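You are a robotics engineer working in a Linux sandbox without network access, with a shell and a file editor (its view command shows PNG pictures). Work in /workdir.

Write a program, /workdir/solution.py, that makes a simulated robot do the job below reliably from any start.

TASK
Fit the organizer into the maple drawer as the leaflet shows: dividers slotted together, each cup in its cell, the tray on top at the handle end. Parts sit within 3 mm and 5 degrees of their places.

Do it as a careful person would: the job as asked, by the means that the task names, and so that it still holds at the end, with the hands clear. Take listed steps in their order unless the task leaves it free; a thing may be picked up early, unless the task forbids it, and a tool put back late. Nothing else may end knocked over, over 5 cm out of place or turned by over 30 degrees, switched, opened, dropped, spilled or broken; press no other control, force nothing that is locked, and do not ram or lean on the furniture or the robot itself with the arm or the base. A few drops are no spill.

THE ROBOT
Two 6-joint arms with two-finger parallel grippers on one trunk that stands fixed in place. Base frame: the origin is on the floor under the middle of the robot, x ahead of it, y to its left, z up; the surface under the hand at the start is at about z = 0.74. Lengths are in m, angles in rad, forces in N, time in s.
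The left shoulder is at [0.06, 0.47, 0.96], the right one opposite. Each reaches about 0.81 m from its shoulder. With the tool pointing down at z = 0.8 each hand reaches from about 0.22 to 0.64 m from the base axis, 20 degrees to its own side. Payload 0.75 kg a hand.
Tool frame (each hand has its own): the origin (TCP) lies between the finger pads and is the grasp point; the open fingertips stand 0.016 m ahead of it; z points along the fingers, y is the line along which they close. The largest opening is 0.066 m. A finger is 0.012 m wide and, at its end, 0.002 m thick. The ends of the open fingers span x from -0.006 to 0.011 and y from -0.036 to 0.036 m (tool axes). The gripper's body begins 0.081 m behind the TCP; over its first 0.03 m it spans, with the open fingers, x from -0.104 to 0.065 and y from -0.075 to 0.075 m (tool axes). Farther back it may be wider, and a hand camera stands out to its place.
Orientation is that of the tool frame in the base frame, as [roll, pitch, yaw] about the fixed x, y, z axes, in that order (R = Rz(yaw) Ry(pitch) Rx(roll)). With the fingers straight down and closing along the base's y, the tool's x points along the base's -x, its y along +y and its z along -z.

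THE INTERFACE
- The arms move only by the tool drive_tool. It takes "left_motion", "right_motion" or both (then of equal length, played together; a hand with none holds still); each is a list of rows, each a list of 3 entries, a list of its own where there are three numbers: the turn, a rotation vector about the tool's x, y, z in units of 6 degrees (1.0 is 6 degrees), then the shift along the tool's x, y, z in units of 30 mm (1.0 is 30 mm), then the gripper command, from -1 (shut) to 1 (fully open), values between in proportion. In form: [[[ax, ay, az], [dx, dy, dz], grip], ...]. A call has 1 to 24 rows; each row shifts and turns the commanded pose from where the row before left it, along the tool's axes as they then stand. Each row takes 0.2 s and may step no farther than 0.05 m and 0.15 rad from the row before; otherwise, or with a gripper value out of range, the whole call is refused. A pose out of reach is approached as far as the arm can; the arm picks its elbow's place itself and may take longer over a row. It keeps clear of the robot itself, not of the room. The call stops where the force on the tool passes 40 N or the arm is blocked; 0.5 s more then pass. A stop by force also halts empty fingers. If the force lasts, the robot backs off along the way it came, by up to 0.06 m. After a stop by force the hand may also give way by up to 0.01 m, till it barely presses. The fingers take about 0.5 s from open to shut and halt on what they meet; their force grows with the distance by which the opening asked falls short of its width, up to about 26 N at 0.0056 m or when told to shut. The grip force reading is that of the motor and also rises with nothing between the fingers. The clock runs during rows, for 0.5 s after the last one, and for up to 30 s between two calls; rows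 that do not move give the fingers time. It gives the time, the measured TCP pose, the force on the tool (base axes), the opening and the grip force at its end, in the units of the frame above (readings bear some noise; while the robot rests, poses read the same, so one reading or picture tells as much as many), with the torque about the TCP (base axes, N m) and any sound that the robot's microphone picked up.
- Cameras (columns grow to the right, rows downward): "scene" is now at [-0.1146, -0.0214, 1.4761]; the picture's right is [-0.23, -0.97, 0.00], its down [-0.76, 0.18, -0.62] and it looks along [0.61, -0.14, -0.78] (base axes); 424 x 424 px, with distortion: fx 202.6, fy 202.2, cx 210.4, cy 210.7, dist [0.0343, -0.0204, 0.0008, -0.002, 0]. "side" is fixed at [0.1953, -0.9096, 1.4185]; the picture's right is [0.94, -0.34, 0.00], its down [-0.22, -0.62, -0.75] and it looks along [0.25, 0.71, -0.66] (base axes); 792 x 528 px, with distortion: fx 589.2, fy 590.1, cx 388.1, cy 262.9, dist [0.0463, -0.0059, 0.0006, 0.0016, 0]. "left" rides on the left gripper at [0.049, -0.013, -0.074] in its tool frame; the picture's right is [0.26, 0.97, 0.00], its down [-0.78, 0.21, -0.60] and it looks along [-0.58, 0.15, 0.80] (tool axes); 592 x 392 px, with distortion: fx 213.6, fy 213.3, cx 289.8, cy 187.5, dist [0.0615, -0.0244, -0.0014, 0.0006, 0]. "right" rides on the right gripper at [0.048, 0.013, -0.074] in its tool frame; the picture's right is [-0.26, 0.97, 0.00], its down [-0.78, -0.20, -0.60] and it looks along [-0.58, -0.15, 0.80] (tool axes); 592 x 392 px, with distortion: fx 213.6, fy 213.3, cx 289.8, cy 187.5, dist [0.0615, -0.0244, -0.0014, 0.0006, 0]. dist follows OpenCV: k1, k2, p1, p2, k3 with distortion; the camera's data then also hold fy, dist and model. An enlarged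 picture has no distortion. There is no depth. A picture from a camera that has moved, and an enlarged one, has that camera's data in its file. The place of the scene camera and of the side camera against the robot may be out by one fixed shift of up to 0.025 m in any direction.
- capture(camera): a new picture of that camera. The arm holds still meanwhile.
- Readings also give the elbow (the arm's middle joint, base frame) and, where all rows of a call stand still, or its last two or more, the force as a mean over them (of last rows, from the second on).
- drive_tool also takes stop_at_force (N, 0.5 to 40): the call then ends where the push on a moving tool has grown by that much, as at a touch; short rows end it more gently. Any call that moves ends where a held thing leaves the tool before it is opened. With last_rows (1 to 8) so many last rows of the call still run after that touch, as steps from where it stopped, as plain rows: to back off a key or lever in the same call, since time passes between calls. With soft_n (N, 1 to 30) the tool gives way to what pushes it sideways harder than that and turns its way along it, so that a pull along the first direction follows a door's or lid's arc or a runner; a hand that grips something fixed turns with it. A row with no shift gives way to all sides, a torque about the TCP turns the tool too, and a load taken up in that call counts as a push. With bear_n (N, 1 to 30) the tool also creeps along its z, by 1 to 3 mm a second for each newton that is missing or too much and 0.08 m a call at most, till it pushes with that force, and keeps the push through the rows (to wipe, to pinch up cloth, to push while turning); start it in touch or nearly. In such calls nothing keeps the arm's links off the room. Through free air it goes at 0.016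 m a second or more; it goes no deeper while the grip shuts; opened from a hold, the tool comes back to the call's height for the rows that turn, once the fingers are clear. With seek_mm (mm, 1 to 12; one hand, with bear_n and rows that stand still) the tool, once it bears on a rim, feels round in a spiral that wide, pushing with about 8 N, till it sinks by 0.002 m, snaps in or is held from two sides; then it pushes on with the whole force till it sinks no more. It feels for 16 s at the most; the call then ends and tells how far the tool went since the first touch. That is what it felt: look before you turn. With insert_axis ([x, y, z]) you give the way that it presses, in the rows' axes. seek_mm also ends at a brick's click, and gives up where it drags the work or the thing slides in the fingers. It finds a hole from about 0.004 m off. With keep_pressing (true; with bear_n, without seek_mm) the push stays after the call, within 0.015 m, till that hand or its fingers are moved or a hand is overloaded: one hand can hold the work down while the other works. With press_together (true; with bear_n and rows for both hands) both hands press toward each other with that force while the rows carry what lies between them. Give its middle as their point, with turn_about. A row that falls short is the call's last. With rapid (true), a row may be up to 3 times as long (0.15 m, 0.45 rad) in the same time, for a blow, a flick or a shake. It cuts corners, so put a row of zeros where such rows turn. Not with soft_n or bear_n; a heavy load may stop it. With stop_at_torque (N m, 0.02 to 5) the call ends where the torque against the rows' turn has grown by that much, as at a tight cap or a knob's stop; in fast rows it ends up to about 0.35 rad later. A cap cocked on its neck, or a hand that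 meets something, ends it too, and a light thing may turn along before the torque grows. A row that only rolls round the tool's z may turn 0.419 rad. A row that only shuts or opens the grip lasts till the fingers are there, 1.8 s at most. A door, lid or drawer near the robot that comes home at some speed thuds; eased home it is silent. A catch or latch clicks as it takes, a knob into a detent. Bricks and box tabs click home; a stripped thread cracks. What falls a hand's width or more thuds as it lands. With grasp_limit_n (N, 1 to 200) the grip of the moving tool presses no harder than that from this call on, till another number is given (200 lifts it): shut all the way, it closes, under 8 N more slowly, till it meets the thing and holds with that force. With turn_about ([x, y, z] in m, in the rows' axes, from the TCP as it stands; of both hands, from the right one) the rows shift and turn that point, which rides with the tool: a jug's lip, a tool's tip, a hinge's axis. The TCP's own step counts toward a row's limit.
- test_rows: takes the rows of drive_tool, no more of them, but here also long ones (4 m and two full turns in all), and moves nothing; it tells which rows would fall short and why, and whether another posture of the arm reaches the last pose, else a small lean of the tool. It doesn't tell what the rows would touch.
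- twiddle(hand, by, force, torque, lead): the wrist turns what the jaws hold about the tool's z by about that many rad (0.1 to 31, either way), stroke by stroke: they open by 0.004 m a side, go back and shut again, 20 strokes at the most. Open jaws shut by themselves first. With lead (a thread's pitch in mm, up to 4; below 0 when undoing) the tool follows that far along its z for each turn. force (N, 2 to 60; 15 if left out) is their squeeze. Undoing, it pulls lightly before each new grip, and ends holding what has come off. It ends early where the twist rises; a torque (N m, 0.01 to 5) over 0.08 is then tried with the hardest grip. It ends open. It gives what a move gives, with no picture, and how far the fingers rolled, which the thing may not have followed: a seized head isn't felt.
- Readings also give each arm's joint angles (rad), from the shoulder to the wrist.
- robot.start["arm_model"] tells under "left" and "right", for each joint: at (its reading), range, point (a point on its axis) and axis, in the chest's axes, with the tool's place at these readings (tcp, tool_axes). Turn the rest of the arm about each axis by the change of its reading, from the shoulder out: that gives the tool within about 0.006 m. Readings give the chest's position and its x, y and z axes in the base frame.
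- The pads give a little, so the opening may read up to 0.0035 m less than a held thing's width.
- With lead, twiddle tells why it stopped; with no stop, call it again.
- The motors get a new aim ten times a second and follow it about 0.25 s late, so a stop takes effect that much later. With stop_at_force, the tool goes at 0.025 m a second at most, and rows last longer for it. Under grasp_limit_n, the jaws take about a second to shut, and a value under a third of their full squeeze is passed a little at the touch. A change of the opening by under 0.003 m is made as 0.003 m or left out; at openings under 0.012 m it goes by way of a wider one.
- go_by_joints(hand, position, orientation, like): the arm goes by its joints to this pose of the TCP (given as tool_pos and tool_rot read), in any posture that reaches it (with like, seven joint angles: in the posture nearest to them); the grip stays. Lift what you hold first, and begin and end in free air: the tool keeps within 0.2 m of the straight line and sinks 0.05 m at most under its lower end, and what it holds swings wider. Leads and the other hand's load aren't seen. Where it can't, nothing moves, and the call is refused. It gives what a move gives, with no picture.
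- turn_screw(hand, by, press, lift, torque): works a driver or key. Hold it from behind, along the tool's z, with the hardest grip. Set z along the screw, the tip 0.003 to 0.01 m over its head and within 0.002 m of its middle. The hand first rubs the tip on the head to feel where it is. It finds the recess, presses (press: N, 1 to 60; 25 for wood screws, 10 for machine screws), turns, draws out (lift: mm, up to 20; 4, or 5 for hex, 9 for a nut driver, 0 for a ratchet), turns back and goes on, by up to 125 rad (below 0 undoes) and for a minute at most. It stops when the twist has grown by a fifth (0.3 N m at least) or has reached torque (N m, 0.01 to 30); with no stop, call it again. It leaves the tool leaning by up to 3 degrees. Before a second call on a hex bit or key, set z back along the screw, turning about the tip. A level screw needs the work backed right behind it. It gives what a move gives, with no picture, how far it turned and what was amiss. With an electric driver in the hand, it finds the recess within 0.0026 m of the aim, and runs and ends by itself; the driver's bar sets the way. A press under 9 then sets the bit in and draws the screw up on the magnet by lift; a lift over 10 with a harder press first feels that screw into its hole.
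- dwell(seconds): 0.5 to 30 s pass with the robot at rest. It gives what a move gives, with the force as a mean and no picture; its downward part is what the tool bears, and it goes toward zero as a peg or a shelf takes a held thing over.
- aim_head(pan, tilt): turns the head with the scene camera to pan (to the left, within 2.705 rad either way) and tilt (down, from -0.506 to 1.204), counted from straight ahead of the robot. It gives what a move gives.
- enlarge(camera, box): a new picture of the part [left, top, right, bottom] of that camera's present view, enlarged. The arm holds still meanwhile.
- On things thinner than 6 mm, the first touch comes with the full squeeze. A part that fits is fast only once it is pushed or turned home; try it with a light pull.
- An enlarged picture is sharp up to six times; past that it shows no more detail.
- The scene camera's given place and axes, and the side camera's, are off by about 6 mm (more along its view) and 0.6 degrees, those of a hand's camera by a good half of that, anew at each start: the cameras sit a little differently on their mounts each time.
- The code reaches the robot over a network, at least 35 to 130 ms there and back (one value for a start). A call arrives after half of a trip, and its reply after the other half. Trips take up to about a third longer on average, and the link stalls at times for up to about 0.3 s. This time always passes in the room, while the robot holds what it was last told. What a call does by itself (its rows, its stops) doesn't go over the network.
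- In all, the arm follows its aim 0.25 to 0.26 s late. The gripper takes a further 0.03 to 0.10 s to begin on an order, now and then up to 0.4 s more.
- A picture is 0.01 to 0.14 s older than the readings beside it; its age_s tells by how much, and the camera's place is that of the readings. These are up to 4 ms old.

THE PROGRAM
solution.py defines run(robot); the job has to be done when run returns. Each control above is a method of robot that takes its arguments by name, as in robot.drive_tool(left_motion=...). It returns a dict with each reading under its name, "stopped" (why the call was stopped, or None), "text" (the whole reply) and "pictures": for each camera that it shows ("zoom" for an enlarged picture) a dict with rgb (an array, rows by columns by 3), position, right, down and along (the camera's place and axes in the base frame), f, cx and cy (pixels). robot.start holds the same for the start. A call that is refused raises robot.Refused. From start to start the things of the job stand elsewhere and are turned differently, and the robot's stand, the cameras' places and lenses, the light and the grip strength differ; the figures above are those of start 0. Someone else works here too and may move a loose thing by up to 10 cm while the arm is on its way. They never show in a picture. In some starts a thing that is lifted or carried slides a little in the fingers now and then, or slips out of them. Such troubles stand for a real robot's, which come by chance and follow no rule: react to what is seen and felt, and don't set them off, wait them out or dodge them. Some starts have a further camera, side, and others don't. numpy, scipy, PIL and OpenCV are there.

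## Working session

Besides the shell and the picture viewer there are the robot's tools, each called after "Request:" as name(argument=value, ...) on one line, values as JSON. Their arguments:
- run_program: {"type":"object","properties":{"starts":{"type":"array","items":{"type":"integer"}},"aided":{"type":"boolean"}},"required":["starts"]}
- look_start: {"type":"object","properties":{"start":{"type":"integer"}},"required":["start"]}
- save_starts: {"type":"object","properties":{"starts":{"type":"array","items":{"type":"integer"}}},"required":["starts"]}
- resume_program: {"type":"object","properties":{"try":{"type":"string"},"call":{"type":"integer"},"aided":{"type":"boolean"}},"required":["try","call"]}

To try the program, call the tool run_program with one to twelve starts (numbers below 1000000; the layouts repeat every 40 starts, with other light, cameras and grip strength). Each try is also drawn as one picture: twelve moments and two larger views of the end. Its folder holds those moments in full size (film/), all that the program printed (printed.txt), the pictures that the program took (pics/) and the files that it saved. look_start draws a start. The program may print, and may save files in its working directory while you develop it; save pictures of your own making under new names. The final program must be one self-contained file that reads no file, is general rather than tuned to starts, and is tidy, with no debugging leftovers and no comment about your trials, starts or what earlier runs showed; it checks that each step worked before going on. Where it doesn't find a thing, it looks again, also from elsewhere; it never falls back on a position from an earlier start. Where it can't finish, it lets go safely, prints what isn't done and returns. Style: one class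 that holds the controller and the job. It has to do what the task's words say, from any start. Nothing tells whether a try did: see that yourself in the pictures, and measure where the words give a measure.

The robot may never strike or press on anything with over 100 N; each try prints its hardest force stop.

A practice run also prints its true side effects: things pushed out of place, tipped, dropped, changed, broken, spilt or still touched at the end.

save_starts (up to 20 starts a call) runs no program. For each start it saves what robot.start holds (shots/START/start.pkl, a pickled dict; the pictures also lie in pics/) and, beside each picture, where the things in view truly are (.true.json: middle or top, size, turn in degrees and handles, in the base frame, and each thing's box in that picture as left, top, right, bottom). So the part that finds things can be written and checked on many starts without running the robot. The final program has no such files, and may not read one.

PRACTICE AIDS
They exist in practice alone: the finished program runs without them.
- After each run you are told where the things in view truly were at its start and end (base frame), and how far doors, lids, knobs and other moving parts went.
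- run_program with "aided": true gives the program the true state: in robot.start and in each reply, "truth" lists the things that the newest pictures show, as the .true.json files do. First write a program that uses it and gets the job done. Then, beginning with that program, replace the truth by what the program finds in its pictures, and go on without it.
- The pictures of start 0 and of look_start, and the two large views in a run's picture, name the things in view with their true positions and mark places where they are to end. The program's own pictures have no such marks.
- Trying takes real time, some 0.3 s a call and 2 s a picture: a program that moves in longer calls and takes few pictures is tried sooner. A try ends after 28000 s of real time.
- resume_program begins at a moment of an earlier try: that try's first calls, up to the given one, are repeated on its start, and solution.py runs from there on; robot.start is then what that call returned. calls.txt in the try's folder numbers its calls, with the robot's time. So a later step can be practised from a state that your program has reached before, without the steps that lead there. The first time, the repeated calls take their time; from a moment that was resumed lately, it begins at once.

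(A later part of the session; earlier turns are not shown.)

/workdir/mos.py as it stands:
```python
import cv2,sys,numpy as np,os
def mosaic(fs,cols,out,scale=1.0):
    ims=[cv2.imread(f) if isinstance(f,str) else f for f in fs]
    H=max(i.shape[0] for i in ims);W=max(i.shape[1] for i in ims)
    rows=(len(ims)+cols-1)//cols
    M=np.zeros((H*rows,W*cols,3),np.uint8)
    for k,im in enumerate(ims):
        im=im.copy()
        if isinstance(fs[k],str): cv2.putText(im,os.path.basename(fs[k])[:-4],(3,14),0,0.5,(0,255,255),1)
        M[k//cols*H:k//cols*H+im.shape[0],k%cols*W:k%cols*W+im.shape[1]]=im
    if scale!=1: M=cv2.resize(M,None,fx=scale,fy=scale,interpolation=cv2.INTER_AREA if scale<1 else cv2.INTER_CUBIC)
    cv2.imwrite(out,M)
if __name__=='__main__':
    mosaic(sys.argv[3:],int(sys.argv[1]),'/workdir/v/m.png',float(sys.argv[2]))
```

```bash
cd /workdir && cut -c1-200 runs/017_start56/dev.txt | grep -v ' mv \|travel\|jaws' | awk '/INSTALL \[.blue/{p=1} p' | head -8; echo; cut -c1-220 runs/017_start73/dev.txt | grep -v ' mv \|travel' | awk '/INSTALL \[.white/{p=1} p' | head -32
```

```text
[448] INSTALL ['blue cup'] t=746.7
[452]   look 0.5s S bc:0.83/76 | L bc:0.11/28 | R bc:0.92/135 = 0.70 [136, 135] inn [ 0.1 -0.1  0.1 -0.  -0.  -0. ]   vs truth [ 0  1 -2] tilt 0
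[452] FORGET ['blue cup'] t=755.5
[452] PRINT blue cup: no way to carry it
[452] INSTALL ['blue cup'] t=755.5
[455] LOCATE ['blue cup'] t=755.5
[458]   look 0.4s S bc:0.82/77 | L bc:0.11/27 | R bc:0.95/132 = 0.71 [136] inn [ 0.64 -0.36  0.74]   vs truth [ 0  1 -2] tilt 0
[461]   look 2.4s S bc:0.82/77 | L bc:0.14/28 | R bc:0.95/133 = 0.71 [136, 133, 135, 77] inn [ 0.64 -0.36  0.74]   vs truth [ 0  1 -2] tilt 0

[455] INSTALL ['white cup'] t=734.1
[456]     jaws left 0.066 0.0661
[457]     jaws right 0.066 0.0661
[460]   look 0.5s S wc:0.95/78 | L wc:0.93/30 | R wc:0.98/174 = 0.94 [183, 184] inn [ 0.2 -0.  -0.  -0.  -0.1  0. ]   vs truth [-5 -3 -3] tilt 0
[460] PLAN white cup 0.6s cost 2.8 right tip [26.  0. 44.] z [ 0.    0.34 -0.94] w 3 z 0.008
[460] GRASP ['white cup', 'right'] t=742.2
[461]     jaws right 0.022 0.0224
[465]   look 0.7s S wc:0.96/77 | L wc:0.95/37 | R wc:0.98/232 = 0.95 [190, 190] inn [-0.9  0.6  0.8  0.   0.   0. ]   vs truth [-6 -3 -2] tilt 0
[470]   look 0.7s S wc:0.89/74 | L wc:0.95/40 | R wc:0.96/225 = 0.92 [181, 183] inn [ 0.1 -0.  -0.1 -0.   0.  -0.1]   vs truth [-6 -3 -2] tilt 0
[474]   look 0.6s S wc:0.89/62 | L wc:0.90/31 | R wc:0.86/219 = 0.87 [159, 159] inn [-0.1  0.1  0.1 -0.  -0.  -0.1]   vs truth [-6 -3 -2] tilt 0
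[475]     jaws right 0.0 0.0021
[476] PLAN white cup 0.0s cost 1.5 right tip [26.  0. 43.] z [-0.    0.35 -0.94] w 0 z 0.008
[476] PUT ['white cup'] t=761.4
[477]     jaws left 0.066 0.0661
[483]   look 2.3s S wc:0.88/24 D:0.92/413 | L wc:0.90/20 D:0.82/306 | R wc:0.89/74 D:0.93/241 = 0.87 [81, 83] inn [-0.2  0.8 -0.7 -0.2 -0.2  0.4]  rel [ -3.   -1.9 113.9  -0.8  -0.1   0.9] sd [0.2 0.4 0.2 0.4 0.2 0.3]  v
[490]   look 1.6s S wc:0.47/19 D:0.93/354 | L wc:0.62/21 D:0.83/292 | R wc:0.86/65 D:0.94/289 = 0.71 [66, 66] inn [-0.1  0.1 -0.1  0.1  0.   0. ]  rel [ 0.3 -1.9 47.2  0.1 -0.1  0.1] sd [0.2 0.4 0.2 0.4 0.2 0.3]  vs trut
[495]   look 1.8s S wc:0.50/10 D:0.93/355 | L wc:0.53/15 D:0.86/290 | R wc:0.87/63 D:0.96/312 = 0.74 [56, 53] inn [ 0.2  1.  -0.5  0.9 -0.3 -0.3]  rel [ 0.4  0.5 27.8  1.  -0.  -0.1] sd [0.3 0.5 0.3 0.5 0.3 0.3]  vs trut
[499]   look 3.0s S wc:0.57/7 D:0.93/357 | L wc:0.36/11 D:0.89/283 | R wc:0.76/54 D:0.94/333 = 0.66 [40, 40] inn [-0.4  0.2 -0.2  0.1  0.3 -0.3]  rel [ 0.1  0.8  7.   0.3  0.7 -0.4] sd [0.4 0.7 0.3 0.8 0.4 0.3]  vs truth
[505]   look 1.8s S wc:0.38/8 D:0.93/353 | L wc:0.50/10 D:0.85/293 | R wc:0.88/59 D:0.79/344 = 0.74 [49, 49] inn [-0.1 -0.2 -0.1 -0.1 -0.1 -0.1]  rel [ 1.8 -1.4 -0.3 -0.  -0.2 -0.5] sd [0.4 0.6 0.3 0.7 0.4 0.3]  vs truth
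[505] LET_GO ['white cup', 'drawer'] t=801.0
[506]     jaws right 0.022 0.022
[510]     jaws right 0.066 0.0661
[510] INSPECT ['white cup'] t=814.5
[510]     jaws left 0.066 0.0661
[510]     jaws right 0.066 0.0661
[513]   look 3.0s S wc:0.80/15 D:0.95/414 | L wc:1.00/9 D:0.92/310 | R wc:1.00/30 D:0.97/493 = 0.91 [55, 55, 55] inn [ 0.2 -0.3 -1.1 -0.   0.5  0.8]  rel [ 2.  -1.7 -1.4 -0.   0.3  0.3] sd [0.4 0.6 0.2 0.5 0.4 0.5]  vs t
[513] INSTALL ['white cup'] t=814.5
[513]     jaws left 0.066 0.0661
[513]     jaws right 0.066 0.0661
[516]   look 3.3s S D:0.95/416 fld:0.97/60 sld:0.95/57 fcd:0.80/20 scd:0.80/30 wc:0.86/14 | L D:0.91/303 fld:0.97/35 sld:0.94/32 fcd:0.96/28 scd:0.87/46 wc:1.00/9 | R D:0.96/499 fld:0.97/64 sld:0.97/59 fcd:0.90/39 scd:0.
[516] PLAN white cup 0.5s cost 4.7 right tip [26.  8. 44.] z [ 0.    0.5  -0.87] w 3 z 0.008
[516] GRASP ['white cup', 'right'] t=814.5
```

```bash
cd /workdir && cut -c1-420 runs/017_start73/dev.txt | grep -v ' mv \|travel' | awk '/^\[516\] GRASP/{p=1} p' | sed 's/ [fs][lc]d:[0-9./]*//g' | head -24 | cut -c1-250; grep 'INSPECT' -A3 runs/017_start54/dev.txt | grep look | sed 's/.*rel/rel/' ; python mos.py 1 0.7 runs/017_start54/fit{573,627,641}.jpg
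```

```text
[516] GRASP ['white cup', 'right'] t=814.5
[517]     jaws right 0.022 0.022
[522]   look 3.0s S D:0.93/337 wc:0.64/11 | L D:0.85/303 wc:0.88/8 | R D:0.94/371 wc:0.89/44 = 0.90 [799, 797] inn [ 0.1  0.  -0.  -0.  -0.   0. ]   vs truth [-5 -3  0] tilt 0
[527]   look 4.4s S D:0.92/347 wc:0.60/5 | L D:0.82/300 wc:0.88/8 | R D:0.93/327 wc:0.94/54 = 0.88 [698, 725] inn [ 0. -0. -0.  0. -0. -0.]   vs truth [-5 -3  0] tilt 0
[532]   look 5.2s S D:0.92/350 wc:0.00/3 | L D:0.85/274 wc:0.33/9 | R D:0.86/317 wc:0.93/76 = 0.87 [670, 669] inn [-0.  0.  0.  0. -0. -0.]   vs truth [-5 -3  0] tilt 0
[533]     jaws right 0.0 0.0077
[534]     jaws right 0.022 0.0217
[534] PRINT white cup: the fingers didn't close on it
[534]     jaws left 0.066 0.0661
[538]     jaws right 0.066 0.0661
[538] INSTALL ['blue cup'] t=862.9
[539]     jaws left 0.066 0.0661
[540]     jaws right 0.066 0.0661
[543]   look 0.6s S bc:0.94/68 | L bc:0.95/44 | R bc:0.95/139 = 0.94 [174, 177] inn [ 0.1  0.6  0.2  0.1 -0.  -0.1]   vs truth [-9 -4  0] tilt 0
[543] PLAN blue cup 2.4s cost 1.8 right tip [ 0.  0. 44.] z [ 0.   -0.26 -0.97] w 55 z 0.008
[543] GRASP ['blue cup', 'right'] t=867.3
[543]     jaws right 0.066 0.0661
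[548]   look 0.9s S bc:0.85/67 | L bc:0.80/44 | R bc:0.92/226 = 0.85 [166, 167] inn [-0.5 -1.  -0.5 -0.2  0.1  0. ]   vs truth [-8 -4 -1] tilt 0
[552]   look 0.9s S bc:0.78/49 | L bc:0.78/40 | R bc:0.95/235 = 0.83 [151, 151] inn [-0.1 -0.4 -0.2 -0.2  0.  -0. ]   vs truth [-7 -4 -1] tilt 0
[556]   look 1.2s S bc:0.73/30 | L bc:0.96/27 | R bc:0.92/226 = 0.86 [128, 126] inn [-0.1 -0.3 -0.1 -0.1  0.   0.1]   vs truth [-7 -4 -1] tilt 0
[557]     jaws right 0.0 0.0542
[558] PLAN blue cup 0.0s cost 0.5 right tip [ 0. -1. 44.] z [ 0.   -0.26 -0.97] w 0 z 0.008
[558] PUT ['blue cup'] t=888.6
[559]     jaws left 0.066 0.0661
rel [ 0.2 -0.2 -0.7 -0.1  0.1 -0.1] sd [0.2 0.3 0.1 0.4 0.1 0.1]  vs truth [6 3 0] tilt 0
rel [ 0.2  0.4 -1.2  0.6  0.   0.1] sd [0.3 0.3 0.1 0.4 0.1 0.1]  vs truth [7 3 0] tilt 0
rel [-0.4 -3.4  2.9  0.1  2.   1.9] sd [0.4 0.5 0.5 0.4 0.4 0.4]  vs truth [3 3 3] tilt 0
rel [-0.5 -3.3  2.9  0.   2.   1.9] sd [0.3 0.6 0.7 0.4 0.4 0.4]  vs truth [3 3 3] tilt 0
rel [-0.6 -3.3  3.   0.   2.   1.8] sd [0.3 0.7 0.8 0.4 0.4 0.4]  vs truth [3 4 3] tilt 0
rel [-0.8 -1.2  0.5 -0.5  0.9  0.9] sd [2.7 1.8 2.  0.5 1.5 1.4]  vs truth [5 3 1] tilt 0
rel [-0.1 -1.5  1.3 -0.4  0.2  0.2] sd [0.4 0.6 0.7 0.3 0.6 0.4]  vs truth [5 3 2] tilt 0
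rel [ 0.2  1.7 -1.6  0.4  0.4 -0.4] sd [0.4 0.4 0.3 0.4 0.3 0.5]  vs truth [ 6  2 -1] tilt 0
rel [-2.8 -2.4 -1.2 -0.4  0.7  0.5] sd [0.4 0.6 0.3 0.6 0.3 0.5]  vs truth [7 3 0] tilt 0
rel [-0.1  3.  -0.9 -0.2 -0.  -0.1] sd [0.4 0.6 0.3 0.6 0.3 0.5]  vs truth [ 6  3 -1] tilt 0
```

View /workdir/v/m.png

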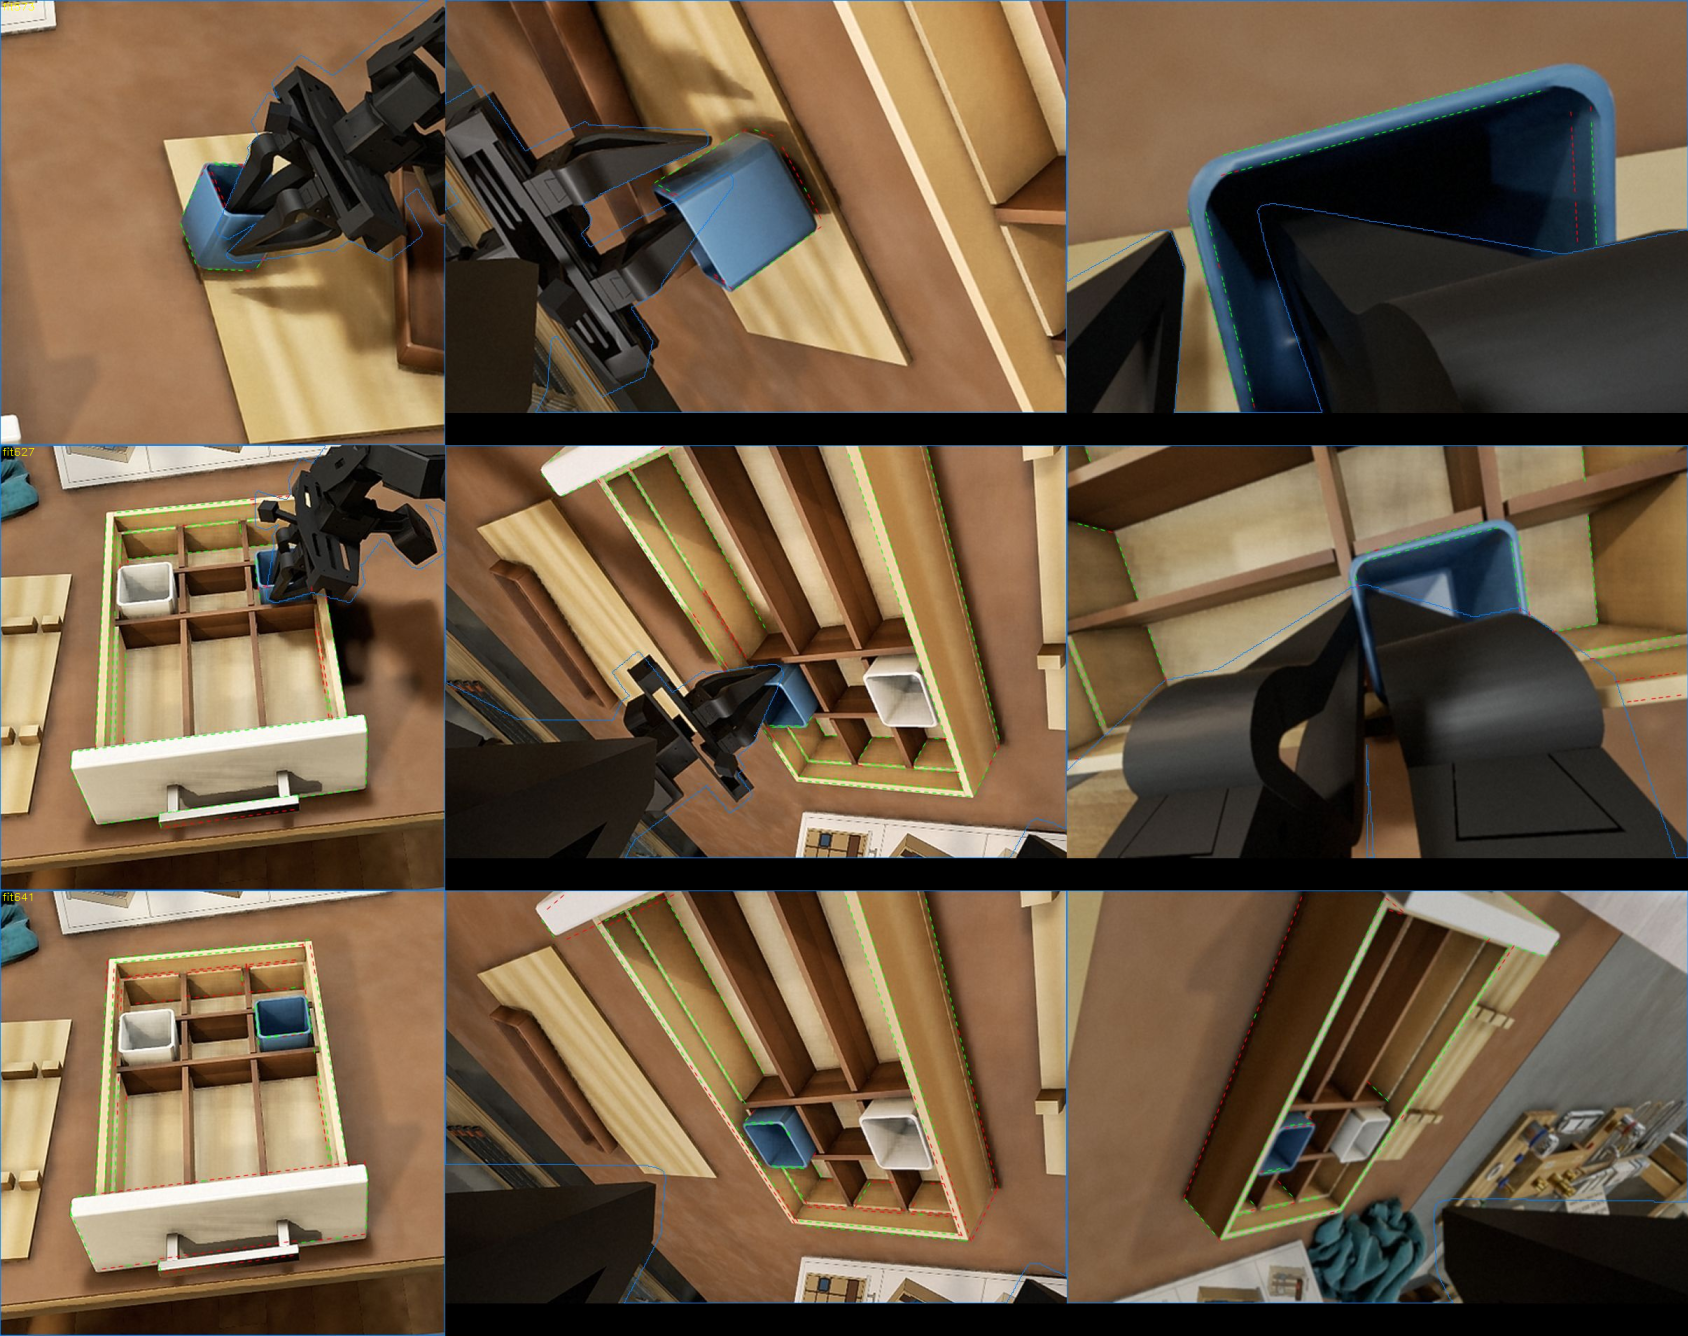

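```bash
cd /workdir && grep -A4 "INSPECT \['first cross" runs/017_start54/dev.txt | grep look | cut -c1-200; n=$(grep -A4 "INSPECT \['first cross" runs/017_start54/dev.txt | grep look | head -1 | sed 's/\[\([0-9]*\)\].*/\1/'); python mos.py 1 1 runs/017_start54/fit$n.jpg runs/017_start47/fit163.jpg
```

```text
[268]   look 4.0s S fcd:0.91/55 D:0.87/398 | L fcd:0.89/44 D:0.98/381 | R fcd:0.85/20 D:0.87/253 = 0.87 [50, 0, 75] inn [ -1.   -4.6 -18.8  -0.1   1.9   1.8]  rel [-0.4 -3.4  2.9  0.1  2.   1.9] sd [0
[283]   look 3.2s S fcd:0.94/65 D:0.87/398 | L fcd:0.95/44 D:0.99/411 | R fcd:0.84/19 D:0.81/252 = 0.91 [53, 81, 82] inn [-0.1  0.1  0.  -0.1  0.  -0.1]  rel [-0.5 -3.3  2.9  0.   2.   1.9] sd [0.3 0.
[297]   look 2.9s S fcd:0.97/65 D:0.88/396 | L fcd:0.95/42 D:0.98/446 | R fcd:0.84/19 D:0.80/256 = 0.92 [62, 80, 78] inn [-0.1  0.   0.1  0.   0.  -0. ]  rel [-0.6 -3.3  3.   0.   2.   1.8] sd [0.3 0.
[396]   look 3.3s S fcd:1.00/55 D:0.88/390 | L fcd:0.93/40 D:0.98/369 | R fcd:0.95/19 D:0.85/291 = 0.95 [55, 0, 72] inn [ -1.1  -2.5 -22.4  -0.4   0.6   0.5]  rel [-0.8 -1.2  0.5 -0.5  0.9  0.9] sd [2
```

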